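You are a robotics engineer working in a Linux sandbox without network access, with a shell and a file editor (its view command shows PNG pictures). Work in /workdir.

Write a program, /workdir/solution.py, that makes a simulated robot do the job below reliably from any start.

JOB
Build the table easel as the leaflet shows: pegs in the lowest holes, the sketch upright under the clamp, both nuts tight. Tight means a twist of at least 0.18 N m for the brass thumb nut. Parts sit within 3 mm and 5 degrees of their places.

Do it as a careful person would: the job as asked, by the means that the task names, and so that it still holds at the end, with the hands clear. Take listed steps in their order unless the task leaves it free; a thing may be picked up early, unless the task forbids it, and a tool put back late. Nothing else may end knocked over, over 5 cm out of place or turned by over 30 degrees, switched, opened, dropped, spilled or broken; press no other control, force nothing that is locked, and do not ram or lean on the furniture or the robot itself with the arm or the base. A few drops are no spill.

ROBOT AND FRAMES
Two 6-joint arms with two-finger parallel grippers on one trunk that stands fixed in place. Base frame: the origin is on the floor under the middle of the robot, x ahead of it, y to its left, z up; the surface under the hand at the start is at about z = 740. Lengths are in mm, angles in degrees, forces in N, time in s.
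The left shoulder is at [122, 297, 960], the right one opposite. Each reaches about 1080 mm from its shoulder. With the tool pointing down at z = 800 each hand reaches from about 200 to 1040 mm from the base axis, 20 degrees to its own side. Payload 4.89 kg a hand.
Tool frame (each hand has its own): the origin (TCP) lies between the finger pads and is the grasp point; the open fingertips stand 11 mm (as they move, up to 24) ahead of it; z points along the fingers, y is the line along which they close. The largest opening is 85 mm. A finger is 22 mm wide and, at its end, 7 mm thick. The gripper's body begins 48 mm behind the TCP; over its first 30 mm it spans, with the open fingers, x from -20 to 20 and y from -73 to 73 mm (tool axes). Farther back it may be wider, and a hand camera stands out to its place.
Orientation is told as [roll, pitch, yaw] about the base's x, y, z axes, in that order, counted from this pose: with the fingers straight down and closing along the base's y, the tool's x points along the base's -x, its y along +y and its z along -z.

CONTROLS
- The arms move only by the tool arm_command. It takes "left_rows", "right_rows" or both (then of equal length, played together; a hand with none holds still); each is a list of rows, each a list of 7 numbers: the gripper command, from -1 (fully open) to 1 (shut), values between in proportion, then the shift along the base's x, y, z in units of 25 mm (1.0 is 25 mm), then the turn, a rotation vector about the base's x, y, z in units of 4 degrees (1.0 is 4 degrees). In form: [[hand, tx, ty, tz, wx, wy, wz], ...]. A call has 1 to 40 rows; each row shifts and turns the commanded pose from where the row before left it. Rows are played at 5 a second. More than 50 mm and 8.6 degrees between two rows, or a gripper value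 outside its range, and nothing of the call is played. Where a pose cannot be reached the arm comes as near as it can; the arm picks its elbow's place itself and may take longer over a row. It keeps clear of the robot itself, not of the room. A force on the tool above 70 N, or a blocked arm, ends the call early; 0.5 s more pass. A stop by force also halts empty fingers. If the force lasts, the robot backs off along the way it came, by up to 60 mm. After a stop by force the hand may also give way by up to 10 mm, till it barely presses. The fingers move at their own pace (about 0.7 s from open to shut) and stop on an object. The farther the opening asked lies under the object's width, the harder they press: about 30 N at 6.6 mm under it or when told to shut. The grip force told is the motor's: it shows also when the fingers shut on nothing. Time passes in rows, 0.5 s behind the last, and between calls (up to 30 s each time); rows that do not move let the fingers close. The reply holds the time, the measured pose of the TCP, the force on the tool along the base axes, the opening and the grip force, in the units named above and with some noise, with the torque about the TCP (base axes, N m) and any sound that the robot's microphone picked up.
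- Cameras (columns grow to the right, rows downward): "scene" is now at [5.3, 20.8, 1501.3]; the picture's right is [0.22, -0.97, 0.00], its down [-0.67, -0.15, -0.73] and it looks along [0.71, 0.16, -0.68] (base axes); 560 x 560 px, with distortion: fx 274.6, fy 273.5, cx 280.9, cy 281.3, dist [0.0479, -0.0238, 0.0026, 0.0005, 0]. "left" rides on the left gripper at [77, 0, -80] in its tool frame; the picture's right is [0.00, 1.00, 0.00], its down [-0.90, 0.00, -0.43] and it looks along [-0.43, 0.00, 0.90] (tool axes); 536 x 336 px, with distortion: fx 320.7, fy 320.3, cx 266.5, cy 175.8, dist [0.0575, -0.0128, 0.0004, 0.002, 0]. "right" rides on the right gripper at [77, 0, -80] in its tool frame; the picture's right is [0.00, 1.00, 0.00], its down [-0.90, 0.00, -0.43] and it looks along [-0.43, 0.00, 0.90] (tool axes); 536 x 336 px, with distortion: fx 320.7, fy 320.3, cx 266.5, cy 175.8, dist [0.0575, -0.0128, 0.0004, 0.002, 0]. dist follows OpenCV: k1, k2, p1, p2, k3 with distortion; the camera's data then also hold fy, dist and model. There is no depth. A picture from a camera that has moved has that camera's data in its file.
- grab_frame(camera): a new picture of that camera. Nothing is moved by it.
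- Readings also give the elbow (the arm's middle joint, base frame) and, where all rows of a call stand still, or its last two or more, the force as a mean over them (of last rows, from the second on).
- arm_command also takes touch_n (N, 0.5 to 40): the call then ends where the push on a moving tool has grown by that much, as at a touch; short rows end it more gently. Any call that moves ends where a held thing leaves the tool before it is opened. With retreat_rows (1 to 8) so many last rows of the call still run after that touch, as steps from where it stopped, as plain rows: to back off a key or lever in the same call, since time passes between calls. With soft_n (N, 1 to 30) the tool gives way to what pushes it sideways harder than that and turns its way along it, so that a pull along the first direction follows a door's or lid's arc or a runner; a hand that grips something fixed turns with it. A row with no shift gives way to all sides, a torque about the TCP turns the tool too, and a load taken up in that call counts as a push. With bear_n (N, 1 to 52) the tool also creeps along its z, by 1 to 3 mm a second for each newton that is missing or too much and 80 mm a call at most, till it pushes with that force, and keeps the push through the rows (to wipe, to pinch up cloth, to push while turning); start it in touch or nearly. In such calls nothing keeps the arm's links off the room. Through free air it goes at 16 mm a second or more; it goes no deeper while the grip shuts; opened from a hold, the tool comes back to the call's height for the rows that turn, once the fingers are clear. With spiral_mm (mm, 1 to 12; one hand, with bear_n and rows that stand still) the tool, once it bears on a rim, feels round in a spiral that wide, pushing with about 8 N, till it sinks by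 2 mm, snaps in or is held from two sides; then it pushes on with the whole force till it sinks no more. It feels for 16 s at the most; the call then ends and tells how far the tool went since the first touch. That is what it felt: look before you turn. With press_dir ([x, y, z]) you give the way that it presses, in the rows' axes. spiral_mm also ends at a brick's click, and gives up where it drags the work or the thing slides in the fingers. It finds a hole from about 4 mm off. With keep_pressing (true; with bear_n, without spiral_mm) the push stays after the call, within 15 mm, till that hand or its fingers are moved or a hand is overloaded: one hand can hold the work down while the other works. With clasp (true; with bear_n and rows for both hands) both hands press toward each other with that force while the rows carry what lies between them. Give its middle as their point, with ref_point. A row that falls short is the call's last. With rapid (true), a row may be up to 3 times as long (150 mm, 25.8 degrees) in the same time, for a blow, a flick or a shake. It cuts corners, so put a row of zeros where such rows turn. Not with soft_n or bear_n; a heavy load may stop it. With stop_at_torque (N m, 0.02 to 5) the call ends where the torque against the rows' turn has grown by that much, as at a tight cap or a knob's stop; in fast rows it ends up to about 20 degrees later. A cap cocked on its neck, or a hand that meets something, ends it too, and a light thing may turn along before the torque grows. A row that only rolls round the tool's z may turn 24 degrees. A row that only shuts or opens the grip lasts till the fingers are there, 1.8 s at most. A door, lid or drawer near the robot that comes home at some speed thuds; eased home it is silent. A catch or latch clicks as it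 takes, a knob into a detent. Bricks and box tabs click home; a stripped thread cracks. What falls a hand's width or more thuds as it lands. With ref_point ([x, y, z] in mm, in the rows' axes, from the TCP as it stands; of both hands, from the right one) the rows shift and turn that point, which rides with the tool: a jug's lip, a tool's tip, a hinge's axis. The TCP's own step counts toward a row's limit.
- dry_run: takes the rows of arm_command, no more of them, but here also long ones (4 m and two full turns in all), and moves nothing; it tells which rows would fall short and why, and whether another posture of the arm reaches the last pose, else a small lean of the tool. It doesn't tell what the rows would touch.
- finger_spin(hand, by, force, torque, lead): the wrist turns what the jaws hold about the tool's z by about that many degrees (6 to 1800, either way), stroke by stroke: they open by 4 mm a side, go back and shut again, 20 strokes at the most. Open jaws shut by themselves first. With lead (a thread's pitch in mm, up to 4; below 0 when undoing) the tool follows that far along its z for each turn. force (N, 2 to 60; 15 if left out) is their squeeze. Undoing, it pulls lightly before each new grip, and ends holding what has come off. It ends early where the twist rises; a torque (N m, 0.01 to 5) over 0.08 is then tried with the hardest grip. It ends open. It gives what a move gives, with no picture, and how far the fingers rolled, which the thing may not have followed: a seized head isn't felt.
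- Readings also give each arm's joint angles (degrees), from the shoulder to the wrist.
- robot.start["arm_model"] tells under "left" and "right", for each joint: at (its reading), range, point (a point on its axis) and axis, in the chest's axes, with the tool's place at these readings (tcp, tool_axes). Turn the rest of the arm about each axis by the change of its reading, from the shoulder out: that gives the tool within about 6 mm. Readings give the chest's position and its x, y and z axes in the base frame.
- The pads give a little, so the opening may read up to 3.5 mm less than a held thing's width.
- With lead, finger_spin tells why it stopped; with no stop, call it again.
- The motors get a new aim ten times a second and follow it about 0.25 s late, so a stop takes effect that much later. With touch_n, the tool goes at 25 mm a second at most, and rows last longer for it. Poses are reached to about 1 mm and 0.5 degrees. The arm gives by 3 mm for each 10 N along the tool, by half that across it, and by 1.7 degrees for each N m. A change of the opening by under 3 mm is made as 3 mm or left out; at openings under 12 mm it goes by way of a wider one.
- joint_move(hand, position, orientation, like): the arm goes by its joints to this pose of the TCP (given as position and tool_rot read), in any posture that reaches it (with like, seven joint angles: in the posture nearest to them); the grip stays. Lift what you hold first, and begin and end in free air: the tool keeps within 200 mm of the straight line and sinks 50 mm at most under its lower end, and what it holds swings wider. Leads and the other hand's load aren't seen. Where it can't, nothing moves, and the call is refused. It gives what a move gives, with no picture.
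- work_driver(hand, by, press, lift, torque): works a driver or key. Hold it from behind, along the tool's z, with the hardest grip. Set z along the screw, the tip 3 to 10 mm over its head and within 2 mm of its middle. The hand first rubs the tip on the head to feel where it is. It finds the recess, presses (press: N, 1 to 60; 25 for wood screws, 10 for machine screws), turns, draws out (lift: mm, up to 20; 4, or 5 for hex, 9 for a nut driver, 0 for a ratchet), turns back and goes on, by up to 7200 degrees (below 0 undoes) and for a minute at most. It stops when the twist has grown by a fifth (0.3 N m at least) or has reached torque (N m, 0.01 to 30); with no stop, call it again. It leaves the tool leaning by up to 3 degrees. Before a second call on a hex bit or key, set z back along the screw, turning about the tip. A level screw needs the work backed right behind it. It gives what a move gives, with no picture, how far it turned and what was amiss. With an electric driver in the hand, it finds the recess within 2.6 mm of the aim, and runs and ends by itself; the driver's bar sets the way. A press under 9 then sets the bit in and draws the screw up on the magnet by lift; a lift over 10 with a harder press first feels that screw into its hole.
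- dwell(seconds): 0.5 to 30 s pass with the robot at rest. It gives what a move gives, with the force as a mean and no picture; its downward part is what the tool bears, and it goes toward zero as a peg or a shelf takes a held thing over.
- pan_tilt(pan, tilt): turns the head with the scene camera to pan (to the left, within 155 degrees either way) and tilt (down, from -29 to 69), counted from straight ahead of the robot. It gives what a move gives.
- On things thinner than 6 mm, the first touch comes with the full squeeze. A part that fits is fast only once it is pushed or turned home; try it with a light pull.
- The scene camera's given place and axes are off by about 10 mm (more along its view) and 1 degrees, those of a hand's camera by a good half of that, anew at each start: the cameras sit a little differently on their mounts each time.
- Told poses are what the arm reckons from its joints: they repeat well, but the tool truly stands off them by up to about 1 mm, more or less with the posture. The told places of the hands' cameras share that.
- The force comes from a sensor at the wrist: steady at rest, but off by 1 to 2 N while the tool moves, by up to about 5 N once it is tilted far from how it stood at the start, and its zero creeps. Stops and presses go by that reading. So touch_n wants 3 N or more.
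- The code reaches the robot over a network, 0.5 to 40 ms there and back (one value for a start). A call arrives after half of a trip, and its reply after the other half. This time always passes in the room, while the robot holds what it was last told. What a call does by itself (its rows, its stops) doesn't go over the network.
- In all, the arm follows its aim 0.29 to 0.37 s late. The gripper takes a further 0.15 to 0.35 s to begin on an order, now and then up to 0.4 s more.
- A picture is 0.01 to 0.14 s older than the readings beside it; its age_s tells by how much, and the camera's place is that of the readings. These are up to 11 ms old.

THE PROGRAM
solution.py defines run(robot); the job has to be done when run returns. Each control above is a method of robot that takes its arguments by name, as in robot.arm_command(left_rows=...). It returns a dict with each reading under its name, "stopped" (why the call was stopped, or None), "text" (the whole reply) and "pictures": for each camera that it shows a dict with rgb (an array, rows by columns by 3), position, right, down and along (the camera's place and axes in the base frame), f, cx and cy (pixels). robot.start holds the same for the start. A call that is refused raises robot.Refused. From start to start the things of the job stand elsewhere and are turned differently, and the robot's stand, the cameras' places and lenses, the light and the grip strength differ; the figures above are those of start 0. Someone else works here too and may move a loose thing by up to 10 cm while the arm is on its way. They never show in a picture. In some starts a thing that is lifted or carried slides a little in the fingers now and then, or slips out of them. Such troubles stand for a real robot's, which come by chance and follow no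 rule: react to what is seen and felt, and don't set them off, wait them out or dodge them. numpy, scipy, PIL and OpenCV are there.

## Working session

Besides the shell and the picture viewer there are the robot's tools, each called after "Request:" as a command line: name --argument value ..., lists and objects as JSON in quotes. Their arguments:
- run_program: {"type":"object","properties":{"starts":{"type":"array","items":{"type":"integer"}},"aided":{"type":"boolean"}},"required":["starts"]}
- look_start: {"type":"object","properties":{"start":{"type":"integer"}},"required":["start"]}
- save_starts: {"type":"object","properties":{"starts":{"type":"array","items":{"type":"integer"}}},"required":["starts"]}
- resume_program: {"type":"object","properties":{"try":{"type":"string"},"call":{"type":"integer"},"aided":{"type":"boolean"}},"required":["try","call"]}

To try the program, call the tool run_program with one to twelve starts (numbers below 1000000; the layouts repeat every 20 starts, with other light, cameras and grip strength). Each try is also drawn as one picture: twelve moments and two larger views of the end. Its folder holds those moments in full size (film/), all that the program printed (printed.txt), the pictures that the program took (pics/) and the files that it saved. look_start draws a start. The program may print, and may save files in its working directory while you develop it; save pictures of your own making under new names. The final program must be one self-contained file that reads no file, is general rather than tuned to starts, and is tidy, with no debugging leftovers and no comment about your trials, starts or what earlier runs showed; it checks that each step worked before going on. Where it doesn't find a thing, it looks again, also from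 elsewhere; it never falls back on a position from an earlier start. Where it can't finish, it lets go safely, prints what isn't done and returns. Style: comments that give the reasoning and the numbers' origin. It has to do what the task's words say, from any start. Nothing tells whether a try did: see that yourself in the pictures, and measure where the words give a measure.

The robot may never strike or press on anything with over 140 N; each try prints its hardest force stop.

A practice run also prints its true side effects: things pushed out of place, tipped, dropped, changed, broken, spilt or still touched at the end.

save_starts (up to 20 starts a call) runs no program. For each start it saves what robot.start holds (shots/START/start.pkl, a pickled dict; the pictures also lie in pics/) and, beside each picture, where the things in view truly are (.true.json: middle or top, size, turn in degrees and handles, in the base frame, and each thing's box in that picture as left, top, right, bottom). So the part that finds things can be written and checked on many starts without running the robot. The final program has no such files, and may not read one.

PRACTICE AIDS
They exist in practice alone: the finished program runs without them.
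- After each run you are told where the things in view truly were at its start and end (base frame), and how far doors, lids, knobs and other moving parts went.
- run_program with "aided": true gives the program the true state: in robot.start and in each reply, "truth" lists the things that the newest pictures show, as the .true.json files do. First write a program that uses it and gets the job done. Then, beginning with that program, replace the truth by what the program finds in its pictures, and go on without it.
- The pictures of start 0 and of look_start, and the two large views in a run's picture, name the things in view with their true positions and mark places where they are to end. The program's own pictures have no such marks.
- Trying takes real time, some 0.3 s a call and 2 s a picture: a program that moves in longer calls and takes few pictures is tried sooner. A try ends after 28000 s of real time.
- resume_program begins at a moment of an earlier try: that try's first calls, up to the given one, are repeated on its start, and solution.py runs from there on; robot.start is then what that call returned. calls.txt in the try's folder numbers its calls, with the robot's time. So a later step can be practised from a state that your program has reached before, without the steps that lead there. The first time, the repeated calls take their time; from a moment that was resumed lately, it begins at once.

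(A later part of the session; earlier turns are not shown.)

```bash
cd /workdir/dev && cat > t_mc3.py <<'E'
import sys
A=sys.argv[1:]; exec(open('t_mc.py').read().replace("__name__=='__main__'","0"))
for seed in map(int,A[1:]):
    kind=A[0]; W,th,k,near,gp=setup(kind,seed,False); print(seed,th.middle(),th.pose[2,:3])
    sd=Sim.set_down
    def set_down(s,arm,spot,doubt=False): print('  set down',arm.side,spot[:3,3],'up',spot[2,:3],'tool',arm.hold.grip.tool[:3,2]); return sd(s,arm,spot)
    Sim.set_down=set_down
    rt=Sim.route
    def route(s,arm,goal,start=None):
        r=rt(s,arm,goal,start)
        if r is None:
            ob=s.obstacles(arm); load=None if arm.load is None else apply(arm.load.held,arm.load.hull())
            print('  no route',arm.side,arm.aim[:3,3],goal[:3,3],goal[:3,2],[s.room_along(arm,[T],ob,load=load) for T in (arm.aim,goal)],[arm.posture(T) and arm.posture(T)[0].round() for T in (arm.aim,goal)])
        return r
    Sim.route=route
    try: W.build(*STEPS[STATE[kind]-3])
    except Trouble as e: print(e)
    Sim.set_down=sd; Sim.route=rt
E
python3 t_mc3.py nut 18; python3 t_mc3.py clamp 7 19 10; python3 t_mc3.py ledge 19
```

```text
18 [916.42 -75.62 747.68] [ 0.  0. -1.]
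  set down left [590.   240.   752.52] up [-0.5   0.87  0.  ] tool [ 0.35 -0.61  0.71]
  set down left [590.   240.   752.52] up [-0.5   0.87  0.  ] tool [ 0.35 -0.61 -0.71]
  set down left [590.   240.   752.52] up [-0.5   0.87  0.  ] tool [ 0.35 -0.61 -0.71]
  set down left [590.   240.   752.52] up [-0.5   0.87  0.  ] tool [ 0.35 -0.61 -0.71]
  set down left [590.   240.   752.52] up [-0.5   0.87  0.  ] tool [ 0.35 -0.61 -0.71]
  set down left [590.   240.   752.52] up [-0.5   0.87  0.  ] tool [ 0.35 -0.61 -0.71]
no hand can bring a nut to its place
7 [703.02  75.29 765.  ] [ 0. -1.  0.]
  set down left [594. 231. 822.] up [1. 0. 0.] tool [-0.71  0.71  0.  ]
  set down left [600.  249.  745.4] up [0. 0. 1.] tool [-0.57  0.   -0.82]
  no route left [618.87 242.38 888.95] [611.96 240.   810.43] [-0.57  0.   -0.82] [np.float64(54.999999999999886), -inf] [array([ 1., 50., 58., 53., 82.,  5.]), array([   4.,   42.,   80.,   87.,   88., -177.])]
no free way for the left arm
19 [764.91  29.32 765.14] [0. 1. 0.]
  no route left [ 470.  460. 1160.] [748.49 112.65 847.85] [ 0.14 -0.69 -0.71] [np.float64(342.7054177841789), np.float64(-3.0398460774741807)] [array([-25., -14., 100.,  86.,  90., -25.]), array([  0.,  42.,  94., 147.,  46., -74.])]
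no free way for the left arm
10 [746.69  38.38 748.34] [ 0.  0. -1.]
  set down right [594.   231.   821.64] up [1. 0. 0.] tool [-0.71 -0.    0.71]
  set down left [600.   249.   745.04] up [0. 0. 1.] tool [-0.57  0.   -0.82]
  no route left [618.87 242.38 888.59] [611.96 240.   810.07] [-0.57  0.   -0.82] [np.float64(54.999999999999886), -inf] [array([ 1., 50., 58., 53., 82.,  5.]), array([   4.,   42.,   80.,   87.,   88., -177.])]
no free way for the left arm
19 [720.4   60.7  765.14] [0. 1. 0.]
  no route left [ 470.  460. 1160.] [703.14 162.25 847.89] [ 0.14 -0.69 -0.71] [np.float64(358.2377657018858), np.float64(-4.289279174180223)] [array([-25., -14., 100.,  86.,  90., -25.]), array([ -4.,  36., 104., 146.,  45., -80.])]
no free way for the left arm
```

```bash
cd /workdir/dev && python3 - <<'E'
from ed import *
f='p6_room.py'
sub(f,'''            balls = arm.balls(T, max(arm.width, arm.opening) if width is None else width, posture[1])
''','''            # Empty fingers take up to 1.5 s, or 300 mm of the way, to come to a new opening.
            settled = arm.load is None and np.linalg.norm((T - arm.aim)[:3, 3]) > 300
            balls = arm.balls(T, max(arm.opening, 0 if settled else arm.width) if width is None else width, posture[1])
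''')
f='p8_hands.py'
sub(f,'''    def holds(self, thing, pose, among=None, but=()):
        """The ways to take a thing that rests at the pose, or to set it down there, best
''','''    def holds(self, thing, pose, among=None, but=(), setting=False):
        """The ways to take a thing that rests at the pose, or for setting it down there, best
''')
sub(f,'''                poses = [moved(pose @ hold.grip.entry, (0, 0, dz)) for dz in (0, 25, HOVER)]
''','''                poses = [moved(pose @ (hold.grip.tool if setting else hold.grip.entry), (0, 0, dz)) for dz in (0, 25, HOVER)]
''')
sub(f,'''            holds = self.holds(thing, moved(spot, (0, 0, 4 * (spot[2, :3] @ thing.pose[2, :3] < 0.7))), first)
''','''            drop = 4 * (thing.kind in ROUND and spot[2, :3] @ thing.pose[2, :3] < 0.7)
            holds = self.holds(thing, moved(spot, (0, 0, drop)), first, setting=True)
''')
sub(f,'''wanted(pose) holds. One that is turned over may drop its last 4 mm."""''','''wanted(pose) holds. A round one that is turned over may drop its last 4 mm."""''')
between(f,'''        for (x, y), yaw in itertools.product(grid''','''    def shift_to''','''        offered = collections.defaultdict(list)     # a spot next to one that was no use is no use either
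        for (x, y), yaw in itertools.product(grid, (0, 180, 90, -90, 45, -45, 135, -135)):
            if all(np.hypot(x - u, y - v) > 80 for u, v in offered[yaw]):
                spots = [shift(x, y, self.table) @ rz(yaw) @ rest for rest in rests]
                patch = Thing(thing.kind, spots[0]).footprint(25)
                if inset(self.top, cv2.boxPoints(patch)).min() > 10 and not any(overlap(patch, t) for t in taken):
                    offered[yaw].append((x, y))
                    yield from spots

''')
f='p9_job.py'
sub(f,"and self.holds(thing, spot, [hold]):","and self.holds(thing, spot, [hold], setting=True):")
between(f,'''        return any(self.shift_to(thing, self.free_spots(thing, [self.base.footprint(40)], rests), useful)''','''    def build(self''','''        turns = quarter_turns(thing.kind, thing.pose)
        return any(self.shift_to(thing, self.free_spots(thing, [self.base.footprint(40)], rests), wanted)
                   for rests, wanted in ((turns, useful), (turns, None), ([level(thing)], useful)) if rests)

''')
E
python3 t_mc3.py nut 18; python3 t_mc3.py clamp 7 19 10; python3 t_mc3.py ledge 19; python3 t_mc2.py peg 3 4 29 | cut -c1-120;  python3 t_mc2.py cup 11 1| cut -c1-120
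```

```text
18 [916.42 -75.62 747.68] [ 0.  0. -1.]
  set down left [590.   240.   752.52] up [-0.5   0.87  0.  ] tool [ 0.35 -0.61  0.71]
  set down left [600.   240.   740.18] up [0. 0. 1.] tool [ 0.35 -0.61 -0.71]
  set down right [ 600.   -540.    740.18] up [0. 0. 1.] tool [ 0.21  0.37 -0.91]
7 [703.02  75.29 765.  ] [ 0. -1.  0.]
  set down left [594. 231. 822.] up [1. 0. 0.] tool [-0.71  0.71  0.  ]
  set down left [600.  231.  745.4] up [0. 0. 1.] tool [-0.57  0.   -0.82]
19 [764.91  29.32 765.14] [0. 1. 0.]
  set down left [594.   309.   822.14] up [-1.  0.  0.] tool [ 0.71 -0.71 -0.  ]
10 [746.69  38.38 748.34] [ 0.  0. -1.]
  set down right [594.   231.   821.64] up [1. 0. 0.] tool [-0.71 -0.    0.71]
  set down left [600.   231.   745.04] up [0. 0. 1.] tool [-0.57  0.   -0.82]
19 [720.4   60.7  765.14] [0. 1. 0.]
  set down left [594.   309.   840.14] up [-1.  0.  0.] tool [ 0.71 -0.71 -0.  ]
3 [801.09  58.35 746.87] [-0.99  0.13  0.  ] low 0.0
   left 6.5 [-0.11 -0.86 -0.5 ] [-0.07 -0.5   0.87] [828.3  52.8 744.6   3.5]
   left -6.4 [-0.31  0.04 -0.95] [ 0.94 -0.12 -0.31] [ 735.7  219.6 1042.6   70. ]
   left -6.5 [-0.31  0.04 -0.95] [-0.94  0.12  0.31] [ 776.9  207.6 1035.6   70. ]
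   left -14.0 [-0.37 -0.43 -0.82] [ 0.92 -0.28 -0.27] [802.6  65.7 740.8   3.5]
   right 8.4 [ 0.07  0.5  -0.87] [-0.11 -0.86 -0.5 ] [828.3  53.4 744.5   3.5]
   right 8.4 [ 0.07  0.5  -0.87] [0.11 0.86 0.5 ] [774.1  60.5 744.5   3.5]
   right -4.2 [ 0.11  0.86 -0.5 ] [0.07 0.5  0.87] [ 699.1 -259.8  835.1   64. ]
   right -14.0 [ 0.07  0.5  -0.87] [ 0.99 -0.13 -0.  ] [784.8  51.3 740.    3.5]
4 [621.24  86.97 746.51] [0.87 0.49 0.  ] low 0.0
   left -5.2 [-0.5  -0.28 -0.82] [-0.72 -0.4   0.57] [639.4  84.1 746.    3.5]
   left -5.2 [-0.5  -0.28 -0.82] [ 0.72  0.4  -0.57] [629.3 102.3 746.    3.5]
   left -5.7 [-0.67 -0.37 -0.64] [-0.56 -0.31  0.77] [636.2  82.4 745.8   3.5]
   left -12.5 [-0.27 -0.15 -0.95] [-0.83 -0.46  0.31] [638.2  78.4 757.8   7. ]
   right -14.0 [ 0.24 -0.44 -0.87] [-0.87 -0.49 -0.  ] [629.8 100.  739.7   3.5]
   right -14.0 [ 0.5  -0.27 -0.82] [-0.76 -0.6  -0.27] [615.9  92.7 740.5   3.5]
   right -14.0 [-0.04 -0.57 -0.82] [-0.91 -0.33  0.27] [630.2 100.7 740.5   3.5]
   right -14.0 [ 0.7  -0.08 -0.71] [-0.58 -0.65 -0.5 ] [615.8  92.9 740.9   3.5]
29 [ 736.94 -166.75  746.55] [-0.1  1.   0. ] low 0.0
   left -13.8 [ 0.07 -0.76 -0.64] [ 0.06 -0.64  0.77] [676.   56.1 897.8  52. ]
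   left -14.0 [ 0.07 -0.76 -0.64] [ 0.06 -0.64  0.77] [ 746.9 -153.3  738.1    3.5]
   left -14.0 [ 0.07 -0.76 -0.64] [-0.06  0.64 -0.77] [ 726.2 -155.3  738.1    3.5]
   left -14.0 [-0.25 -0.79 -0.56] [ 0.44 -0.6   0.66] [ 745.1 -153.6  740.8    3.5]
   right 8.4 [-0.5  -0.05 -0.87] [-0.86 -0.08  0.5 ] [ 740.7 -194.   744.2    3.5]
   right 2.6 [-0. -0. -1.] [-0.1  1.   0. ] [ 687.8 -168.  1007.2   52. ]
   right 1.1 [ 0.5   0.05 -0.87] [-0.86 -0.08 -0.5 ] [ 718.7 -220.2  814.2   12. ]
   right -2.8 [-0. -0. -1.] [-1.  -0.1 -0. ] [ 741.9 -220.8  834.1   12. ]
11 [837.99 -29.72 762.27] [0.98 0.18 0.06] low -1.1368683772161603e-13
   left 3.1 [ 0.06  0.01 -1.  ] [-0.98 -0.18 -0.06] [ 732.4    4.4 1009.1   52. ]
   left 3.1 [ 0.06  0.01 -1.  ] [0.98 0.18 0.06] [ 732.5    4.6 1009.1   52. ]
   left -8.8 [ 0.14 -0.48 -0.86] [-0.98 -0.18 -0.06] [831.3 -11.2 742.1   3.5]
   left -8.8 [ 0.14 -0.48 -0.86] [0.98 0.18 0.06] [831.3 -11.2 742.1   3.5]
   right -1.1 [ 0.06  0.01 -1.  ] [-0.98 -0.18 -0.06] [ 730.   -63.5 1008.2   52. ]
   right -8.8 [-0.03  0.5  -0.86] [-0.98 -0.18 -0.06] [838.5 -50.8 742.1   3.5]
   right -14.0 [ 0.67  0.48 -0.57] [-0.72  0.23 -0.66] [845.  -47.9 739.6   3.5]
   right -14.0 [ 0.67  0.48 -0.57] [ 0.72 -0.23  0.66] [845.  -47.9 739.6   3.5]
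1 [512.24  38.25 762.17] [-0.19  0.98  0.06] low -1.1368683772161603e-13
   left -8.8 [ 0.48  0.15 -0.86] [ 0.19 -0.98 -0.06] [493.8  31.3 742.    3.5]
   left -8.8 [ 0.48  0.15 -0.86] [-0.19  0.98  0.06] [493.8  31.3 742.    3.5]
   left -14.0 [ 0.13 -0.65 -0.75] [ 0.14 -0.74  0.66] [542.8  49.9 764.6   7. ]
   left -14.0 [ 0.47 -0.59 -0.66] [-0.21 -0.8   0.57] [493.9  39.9 739.6   3.5]
   right -8.8 [ 0.48  0.15 -0.86] [ 0.19 -0.98 -0.06] [493.8  31.3 742.    3.5]
   right -8.8 [ 0.48  0.15 -0.86] [-0.19  0.98  0.06] [493.8  31.3 742.    3.5]
   right -14.0 [ 0.13 -0.65 -0.75] [ 0.14 -0.74  0.66] [542.8  49.9 764.6   7. ]
   right -14.0 [ 0.47 -0.59 -0.66] [-0.21 -0.8   0.57] [493.9  39.9 739.6   3.5]
```

```bash
cd /workdir/dev && python3 - <<'E'
from ed import *
f='p8_hands.py'
sub(f,'''47.7, 0, 0, 14) for y in (-6, 6) for a in (-90, 90)],''','''47.7, lean, 0, 14)
           for y, lean in ((-6, 0), (6, 0), (0, -25), (0, 25)) for a in (-90, 90)],''')
sub(f,'''        + aslant(9.75, 26.5, 45, 0, 4) + aslant(9.75, 26.5, 135, 8, 2.5) + aslant(9.75, 26.5, 90, 0, 8)
''','''        + aslant(9.75, 26.5, 45, 0, 4) + aslant(9.75, 26.5, 135, 8, 2.5) + plain(shift(8, 0, 9.75) @ ry(-90), 26.5, 10, [0], (0, -20, 20))
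''')
sub(f,"for angle in (45, 90, 135)","for angle in (45, 68, 90, 112, 135)")
E
cat > z_turn.py <<'E'
# practice only: lay parts down overturned, to exercise finding and righting them
_prep=Job.prepare; TURN={'done':False}
def lay(W,th,rests,spots=None):
    ok=W.shift_to(th,spots or W.free_spots(th,[W.base.footprint(60)],rests)); log('LAID',th.kind,ok,th.middle(),th.pose[2,:3]); return ok
def prepare(W):
    if TURN['done']: return _prep(W)
    TURN['done']=True
    rng=np.random.default_rng(int(np.asarray(W.arms[0].robot.start['pictures']['scene']['rgb'],int).sum())%100000)
    board=[('rail',rx(90)),('ledge',rx(173)),('ledge',rx(90)),('ledge',rx(-90)),('clamp',FLIP),('clamp',rx(90)),('clamp',rx(-90))]
    k,rest=board[int(rng.integers(7))]; small=str(rng.choice(['nutwall','pegwall','nutflip','nutside'])); cup=str(rng.choice(['side','side','flip']))
    print('turning',k,rotvec_of(rest).round(),small,'cup',cup); W.doubted|={k,small[:3],'cup'}
    th=W.loose(k)[0]
    if lay(W,th,[ry(90)@w for w in all_round(180)]): lay(W,th,[rest])
    th=W.loose('cup')[0]
    if lay(W,th,[ry(86.3)@w for w in likenesses('cup')]) and cup=='flip': lay(W,th,[FLIP])
    th=W.loose(small[:3])[0]
    if lay(W,th,[ry(90)@w for w in likenesses(th.kind)]):
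        if small=='nutflip': lay(W,th,[FLIP])
        if 'wall' in small:
            r=13 if th.kind=='nut' else 7; under=figure(th.kind,level(th))[0]; under=rz(-heading(under[:3,2]))@under
            lay(W,th,None,[W.base.pose@shift(s*(120+r+1.5),y)@rz(a)@under for s in (-1,1) for y in (-50,-30) for a in (90,-90)])
    raise Trouble('parts were laid down overturned')
Job.prepare=prepare
E
cat > t_turn.py <<'E'
import sys
A=sys.argv[1:]; exec(open('t_mc.py').read().replace("__name__=='__main__'","0"))
exec(open('z_turn.py').read())
for i in map(int,A):
    r=FakeRobot(i); r.rows=0; r.w=0; W=Sim(r); W.note=''; DEV['W']=W; restore(W,pickle.load(open(runs[i]+'/state_02.pkl','rb')))
    for a in W.arms: a.pose=a.aim=a.rest
    TURN['done']=False; log=g['log']=lambda *a: print('  ',*a) if a[0]=='LAID' else None; t0=time.time()
    try: prepare(W)
    except Trouble as e: print('  ',e)
    W.note=''
    try:
        _prep(W)
        for k,p in STEPS: W.build(k,p)
    except Trouble as e: W.note+=' !!!! '+str(e)
    print(W.note,'%.0fs'%(time.time()-t0),flush=True)
E
(timeout 570 python3 t_turn.py 0 1 2 3 > /tmp/mc0.txt 2>&1 & timeout 570 python3 t_turn.py 4 5 6 7 > /tmp/mc1.txt 2>&1; wait); cat /tmp/mc0.txt /tmp/mc1.txt | cut -c1-330
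```

```text
turning clamp [90.  0.  0.] nutside cup side
   LAID clamp True [717.3  360.   821.41] [-1.  0.  0.]
   LAID clamp True [717.3  420.   764.41] [0. 1. 0.]
   LAID cup True [ 660.  -240.   761.7] [-1.    0.    0.06]
   LAID nut False [ 513.22 -239.79  766.91] [ 0. -0.  1.]
   parts were laid down overturned
 upr:L-0 upr:L-3 peg:L-8 peg:R-1 led:L0 can:R-4 cla:L-10>(609,324) cla:L-6 rai:L0 was:L-5 was:R-6 nut:L-2 nut:L-4 cup:L-23>(660,-240) cup:R-5 19s
turning clamp [180.   0.   0.] nutflip cup flip
   LAID clamp True [627.3  480.   822.08] [-1.  0.  0.]
   LAID clamp True [720.   540.   748.78] [ 0.  0. -1.]
   LAID cup True [ 660.   -270.    762.36] [-1.    0.    0.06]
   LAID cup True [ 660.   -270.    764.98] [ 0.  0. -1.]
   LAID nut False [ 750.13 -368.58  767.58] [-0. -0.  1.]
   parts were laid down overturned
 upr:L-2 upr:L0 peg:L-4 peg:R-3 led:L0 can:R-3 cla:L-11>(624,279) cla:L-6 rai:L-8 was:R-7 was:R-5 nut:R-15>(659,240) nut:L-2 nut:R-2 cup:R-10>(635,-300) cup:R-10>(660,-300) cup:R-5 22s
turning clamp [180.   0.   0.] pegwall cup side
   LAID clamp True [600.  482.7 821.9] [-1.  0.  0.]
   LAID clamp True [660.  510.  748.6] [ 0.  0. -1.]
   LAID cup True [ 600.   -300.    762.18] [-1.    0.    0.06]
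   LAID peg True [ 591.8  -360.    746.45] [-1.  0.  0.]
   LAID peg True [556.22  79.55 746.45] [-1.  0.  0.]
   parts were laid down overturned
 upr:L-1 upr:L0 peg:L-6 peg:L-14>(632,239) peg:R-10 led:L0 can:R-1 cla:L-12>(594,279) cla:L-6 rai:L-1 was:R-5 was:R-3 nut:R-2 nut:R0 cup:R-10>(600,-245) cup:R-11>(600,-270) cup:R-5 23s
turning rail [90.  0.  0.] pegwall cup flip
   LAID rail True [660.   240.   824.99] [-1.  0.  0.]
   LAID rail True [630.   540.   751.99] [0. 1. 0.]
   LAID cup True [ 600.   -420.    762.27] [-1.    0.    0.06]
   LAID cup True [ 600.   -420.    764.89] [ 0.  0. -1.]
   LAID peg True [660.   231.8  746.54] [-1.  0.  0.]
   LAID peg True [535.81 128.59 746.54] [-1.  0.  0.]
   parts were laid down overturned
 upr:L-1 upr:L0 peg:L-6 peg:L-14>(632,240) peg:R-10 led:L-4 can:R-0 cla:L0 rai:L-12>(594,270) rai:L-4 was:R-6 was:R-3 nut:R-3 nut:R0 cup:R-15>(575,-420) cup:R-11>(600,-420) cup:R-5 21s
turning clamp [90.  0.  0.] pegwall cup flip
   LAID clamp True [627.3  390.   822.32] [-1.  0.  0.]
   LAID clamp True [627.3  450.   765.32] [0. 1. 0.]
   LAID cup True [ 660.  -360.   762.6] [-1.    0.    0.06]
   LAID cup True [ 660.   -360.    765.22] [ 0.  0. -1.]
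   LAID peg True [ 630.   -248.2   746.87] [-1.  0.  0.]
   LAID peg True [608.25 277.13 746.87] [-1.  0.  0.]
   parts were laid down overturned
 upr:L-2 upr:R-3 peg:L-8 peg:L-17>(629,-272) peg:R-15 led:L0 can:R-6 cla:L-10>(624,369) cla:L-6 rai:L-4 was:L-6 was:L-6 nut:L-14>(660,359) nut:L0 nut:R-18>(660,359) nut:L-1 cup:L-22>(635,-360) cup:R-10>(660,-360) cup:R-6 25s
turning clamp [-90.  -0.  -0.] nutside cup flip
   LAID clamp True [632.7  480.   821.72] [-1.  0.  0.]
   LAID clamp True [537.3  480.   764.72] [ 0. -1.  0.]
   LAID cup True [ 630. -300.  762.] [-0.5   0.86  0.06]
   LAID cup True [ 630.   -300.    764.62] [ 0.  0. -1.]
   LAID nut False [ 550.73 -177.34  767.22] [-0.  0.  1.]
   parts were laid down overturned
 upr:L0 cla:L-10>(636,540) upr:L-3 peg:L-4 peg:R-3 led:L-12 can:R-2 cla:L-10>(594,351) cla:L-6 rai:L0 was:L-6 was:R-6 nut:L-2 nut:L-2 cup:R-11>(575,-300) cup:R-11>(600,-300) cup:R-5 22s
turning clamp [180.   0.   0.] nutside cup side
   LAID clamp True [692.7  270.   821.66] [-1.  0.  0.]
   LAID clamp True [660.   510.   748.36] [ 0.  0. -1.]
   LAID cup True [ 600.   -480.    761.94] [-1.    0.    0.06]
   LAID nut False [ 636.   -391.46  767.16] [ 0. -0.  1.]
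   parts were laid down overturned
 upr:L-1 upr:L0 peg:L-6 peg:R-3 led:L0 can:R-0 cla:L-12>(594,279) cla:L-6 rai:L0 was:R-6 was:R-3 nut:R-5 nut:R0 cup:R-11>(600,-480) cup:R-5 22s
turning clamp [90.  0.  0.] nutwall cup side
   LAID clamp True [722.7 270.  822.4] [-1.  0.  0.]
   LAID clamp True [717.3 270.  765.4] [0. 1. 0.]
   LAID cup True [ 600.   -450.    762.68] [-0.86  0.5   0.06]
   LAID nut False [ 543.19 -345.36  767.9 ] [-0. -0.  1.]
   parts were laid down overturned
 upr:L-2 upr:L-2 peg:L-3 peg:R-3 led:L0 can:R0 cla:L-10>(594,231) cla:L-4>(600,231) cla:L-0 rai:L-0 was:R-4 was:R-3 nut:R-0 nut:R0 cup:R-13>(600,-450) cup:R-5 21s
```

```bash
cd /workdir/dev; ls; wc -l p*.py; cat z_turn.py
```

```text
build.py
e40.py
e41.py
e42.py
e43.py
e44.py
e45.py
ed.py
fixL.pkl
geo.py
lay0.pkl
lay1.pkl
lay10.pkl
lay11.pkl
lay12.pkl
lay13.pkl
lay14.pkl
lay15.pkl
lay16.pkl
lay17.pkl
lay18.pkl
lay19.pkl
lay2.pkl
lay3.pkl
lay4.pkl
lay5.pkl
lay6.pkl
lay7.pkl
lay8.pkl
lay9.pkl
layouts.py
lg.sh
lib0.py
lp.py
m1.py
m2.py
m3.py
m4.py
m5.py
meas.py
mont.py
offline.py
p1_geometry.py
p2_shapes.py
p3_parts.py
p4_fit.py
p5_arm.py
p6_room.py
p7_sight.py
p8_hands.py
p9_job.py
sm.sh
t_133.py
t_133b.py
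t_145.py
t_67.py
t_70.py
t_70b.py
t_71.py
t_72.py
t_72b.py
t_72c.py
t_75.py
t_89.py
t_89b.py
t_89c.py
t_90.py
t_bad.py
t_br.py
t_brass.py
t_cal.py
t_cal2.py
t_cal3.py
t_can.py
t_cmp.py
t_col.py
t_cup.py
t_cup2.py
t_cup3.py
t_cv.py
t_cv2.py
t_dbg.py
t_find.py
t_hand.py
t_hunt.py
t_ik.py
t_inhand.py
t_inhand2.py
t_lab.py
t_lab2.py
t_lies.py
t_list.py
t_loc.py
t_looks.py
t_mc.py
t_mc2.py
t_mc3.py
t_pads.py
t_pads2.py
t_pads3.py
t_peg.py
t_plan.py
t_plan65.py
t_reach.py
t_slack.py
t_st.py
t_stud.py
t_stud2.py
t_survey.py
t_turn.py
t_up69.py
vw.py
x1.py
x2.py
x3.py
x4.py
x5.py
x_common.py
x_dev.py
y1.py
y2.py
z_absent.py
z_catch.py
z_cup.py
z_drop.py
z_force.py
z_skim.py
z_torque.py
z_turn.py
    90 p1_geometry.py
    99 p2_shapes.py
   165 p3_parts.py
   151 p4_fit.py
   216 p5_arm.py
   213 p6_room.py
   254 p7_sight.py
   298 p8_hands.py
   800 p9_job.py
  2286 total
# practice only: lay parts down overturned, to exercise finding and righting them
_prep=Job.prepare; TURN={'done':False}
def lay(W,th,rests,spots=None):
    ok=W.shift_to(th,spots or W.free_spots(th,[W.base.footprint(60)],rests)); log('LAID',th.kind,ok,th.middle(),th.pose[2,:3]); return ok
def prepare(W):
    if TURN['done']: return _prep(W)
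    TURN['done']=True
    rng=np.random.default_rng(int(np.asarray(W.arms[0].robot.start['pictures']['scene']['rgb'],int).sum())%100000)
    board=[('rail',rx(90)),('ledge',rx(173)),('ledge',rx(90)),('ledge',rx(-90)),('clamp',FLIP),('clamp',rx(90)),('clamp',rx(-90))]
    k,rest=board[int(rng.integers(7))]; small=str(rng.choice(['nutwall','pegwall','nutflip','nutside'])); cup=str(rng.choice(['side','side','flip']))
    print('turning',k,rotvec_of(rest).round(),small,'cup',cup); W.doubted|={k,small[:3],'cup'}
    th=W.loose(k)[0]
    if lay(W,th,[ry(90)@w for w in all_round(180)]): lay(W,th,[rest])
    th=W.loose('cup')[0]
    if lay(W,th,[ry(86.3)@w for w in likenesses('cup')]) and cup=='flip': lay(W,th,[FLIP])
    th=W.loose(small[:3])[0]
    if lay(W,th,[ry(90)@w for w in likenesses(th.kind)]):
        if small=='nutflip': lay(W,th,[FLIP])
        if 'wall' in small:
            r=13 if th.kind=='nut' else 7; under=figure(th.kind,level(th))[0]; under=rz(-heading(under[:3,2]))@under
            lay(W,th,None,[W.base.pose@shift(s*(120+r+1.5),y)@rz(a)@under for s in (-1,1) for y in (-50,-30) for a in (90,-90)])
    raise Trouble('parts were laid down overturned')
Job.prepare=prepare
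```

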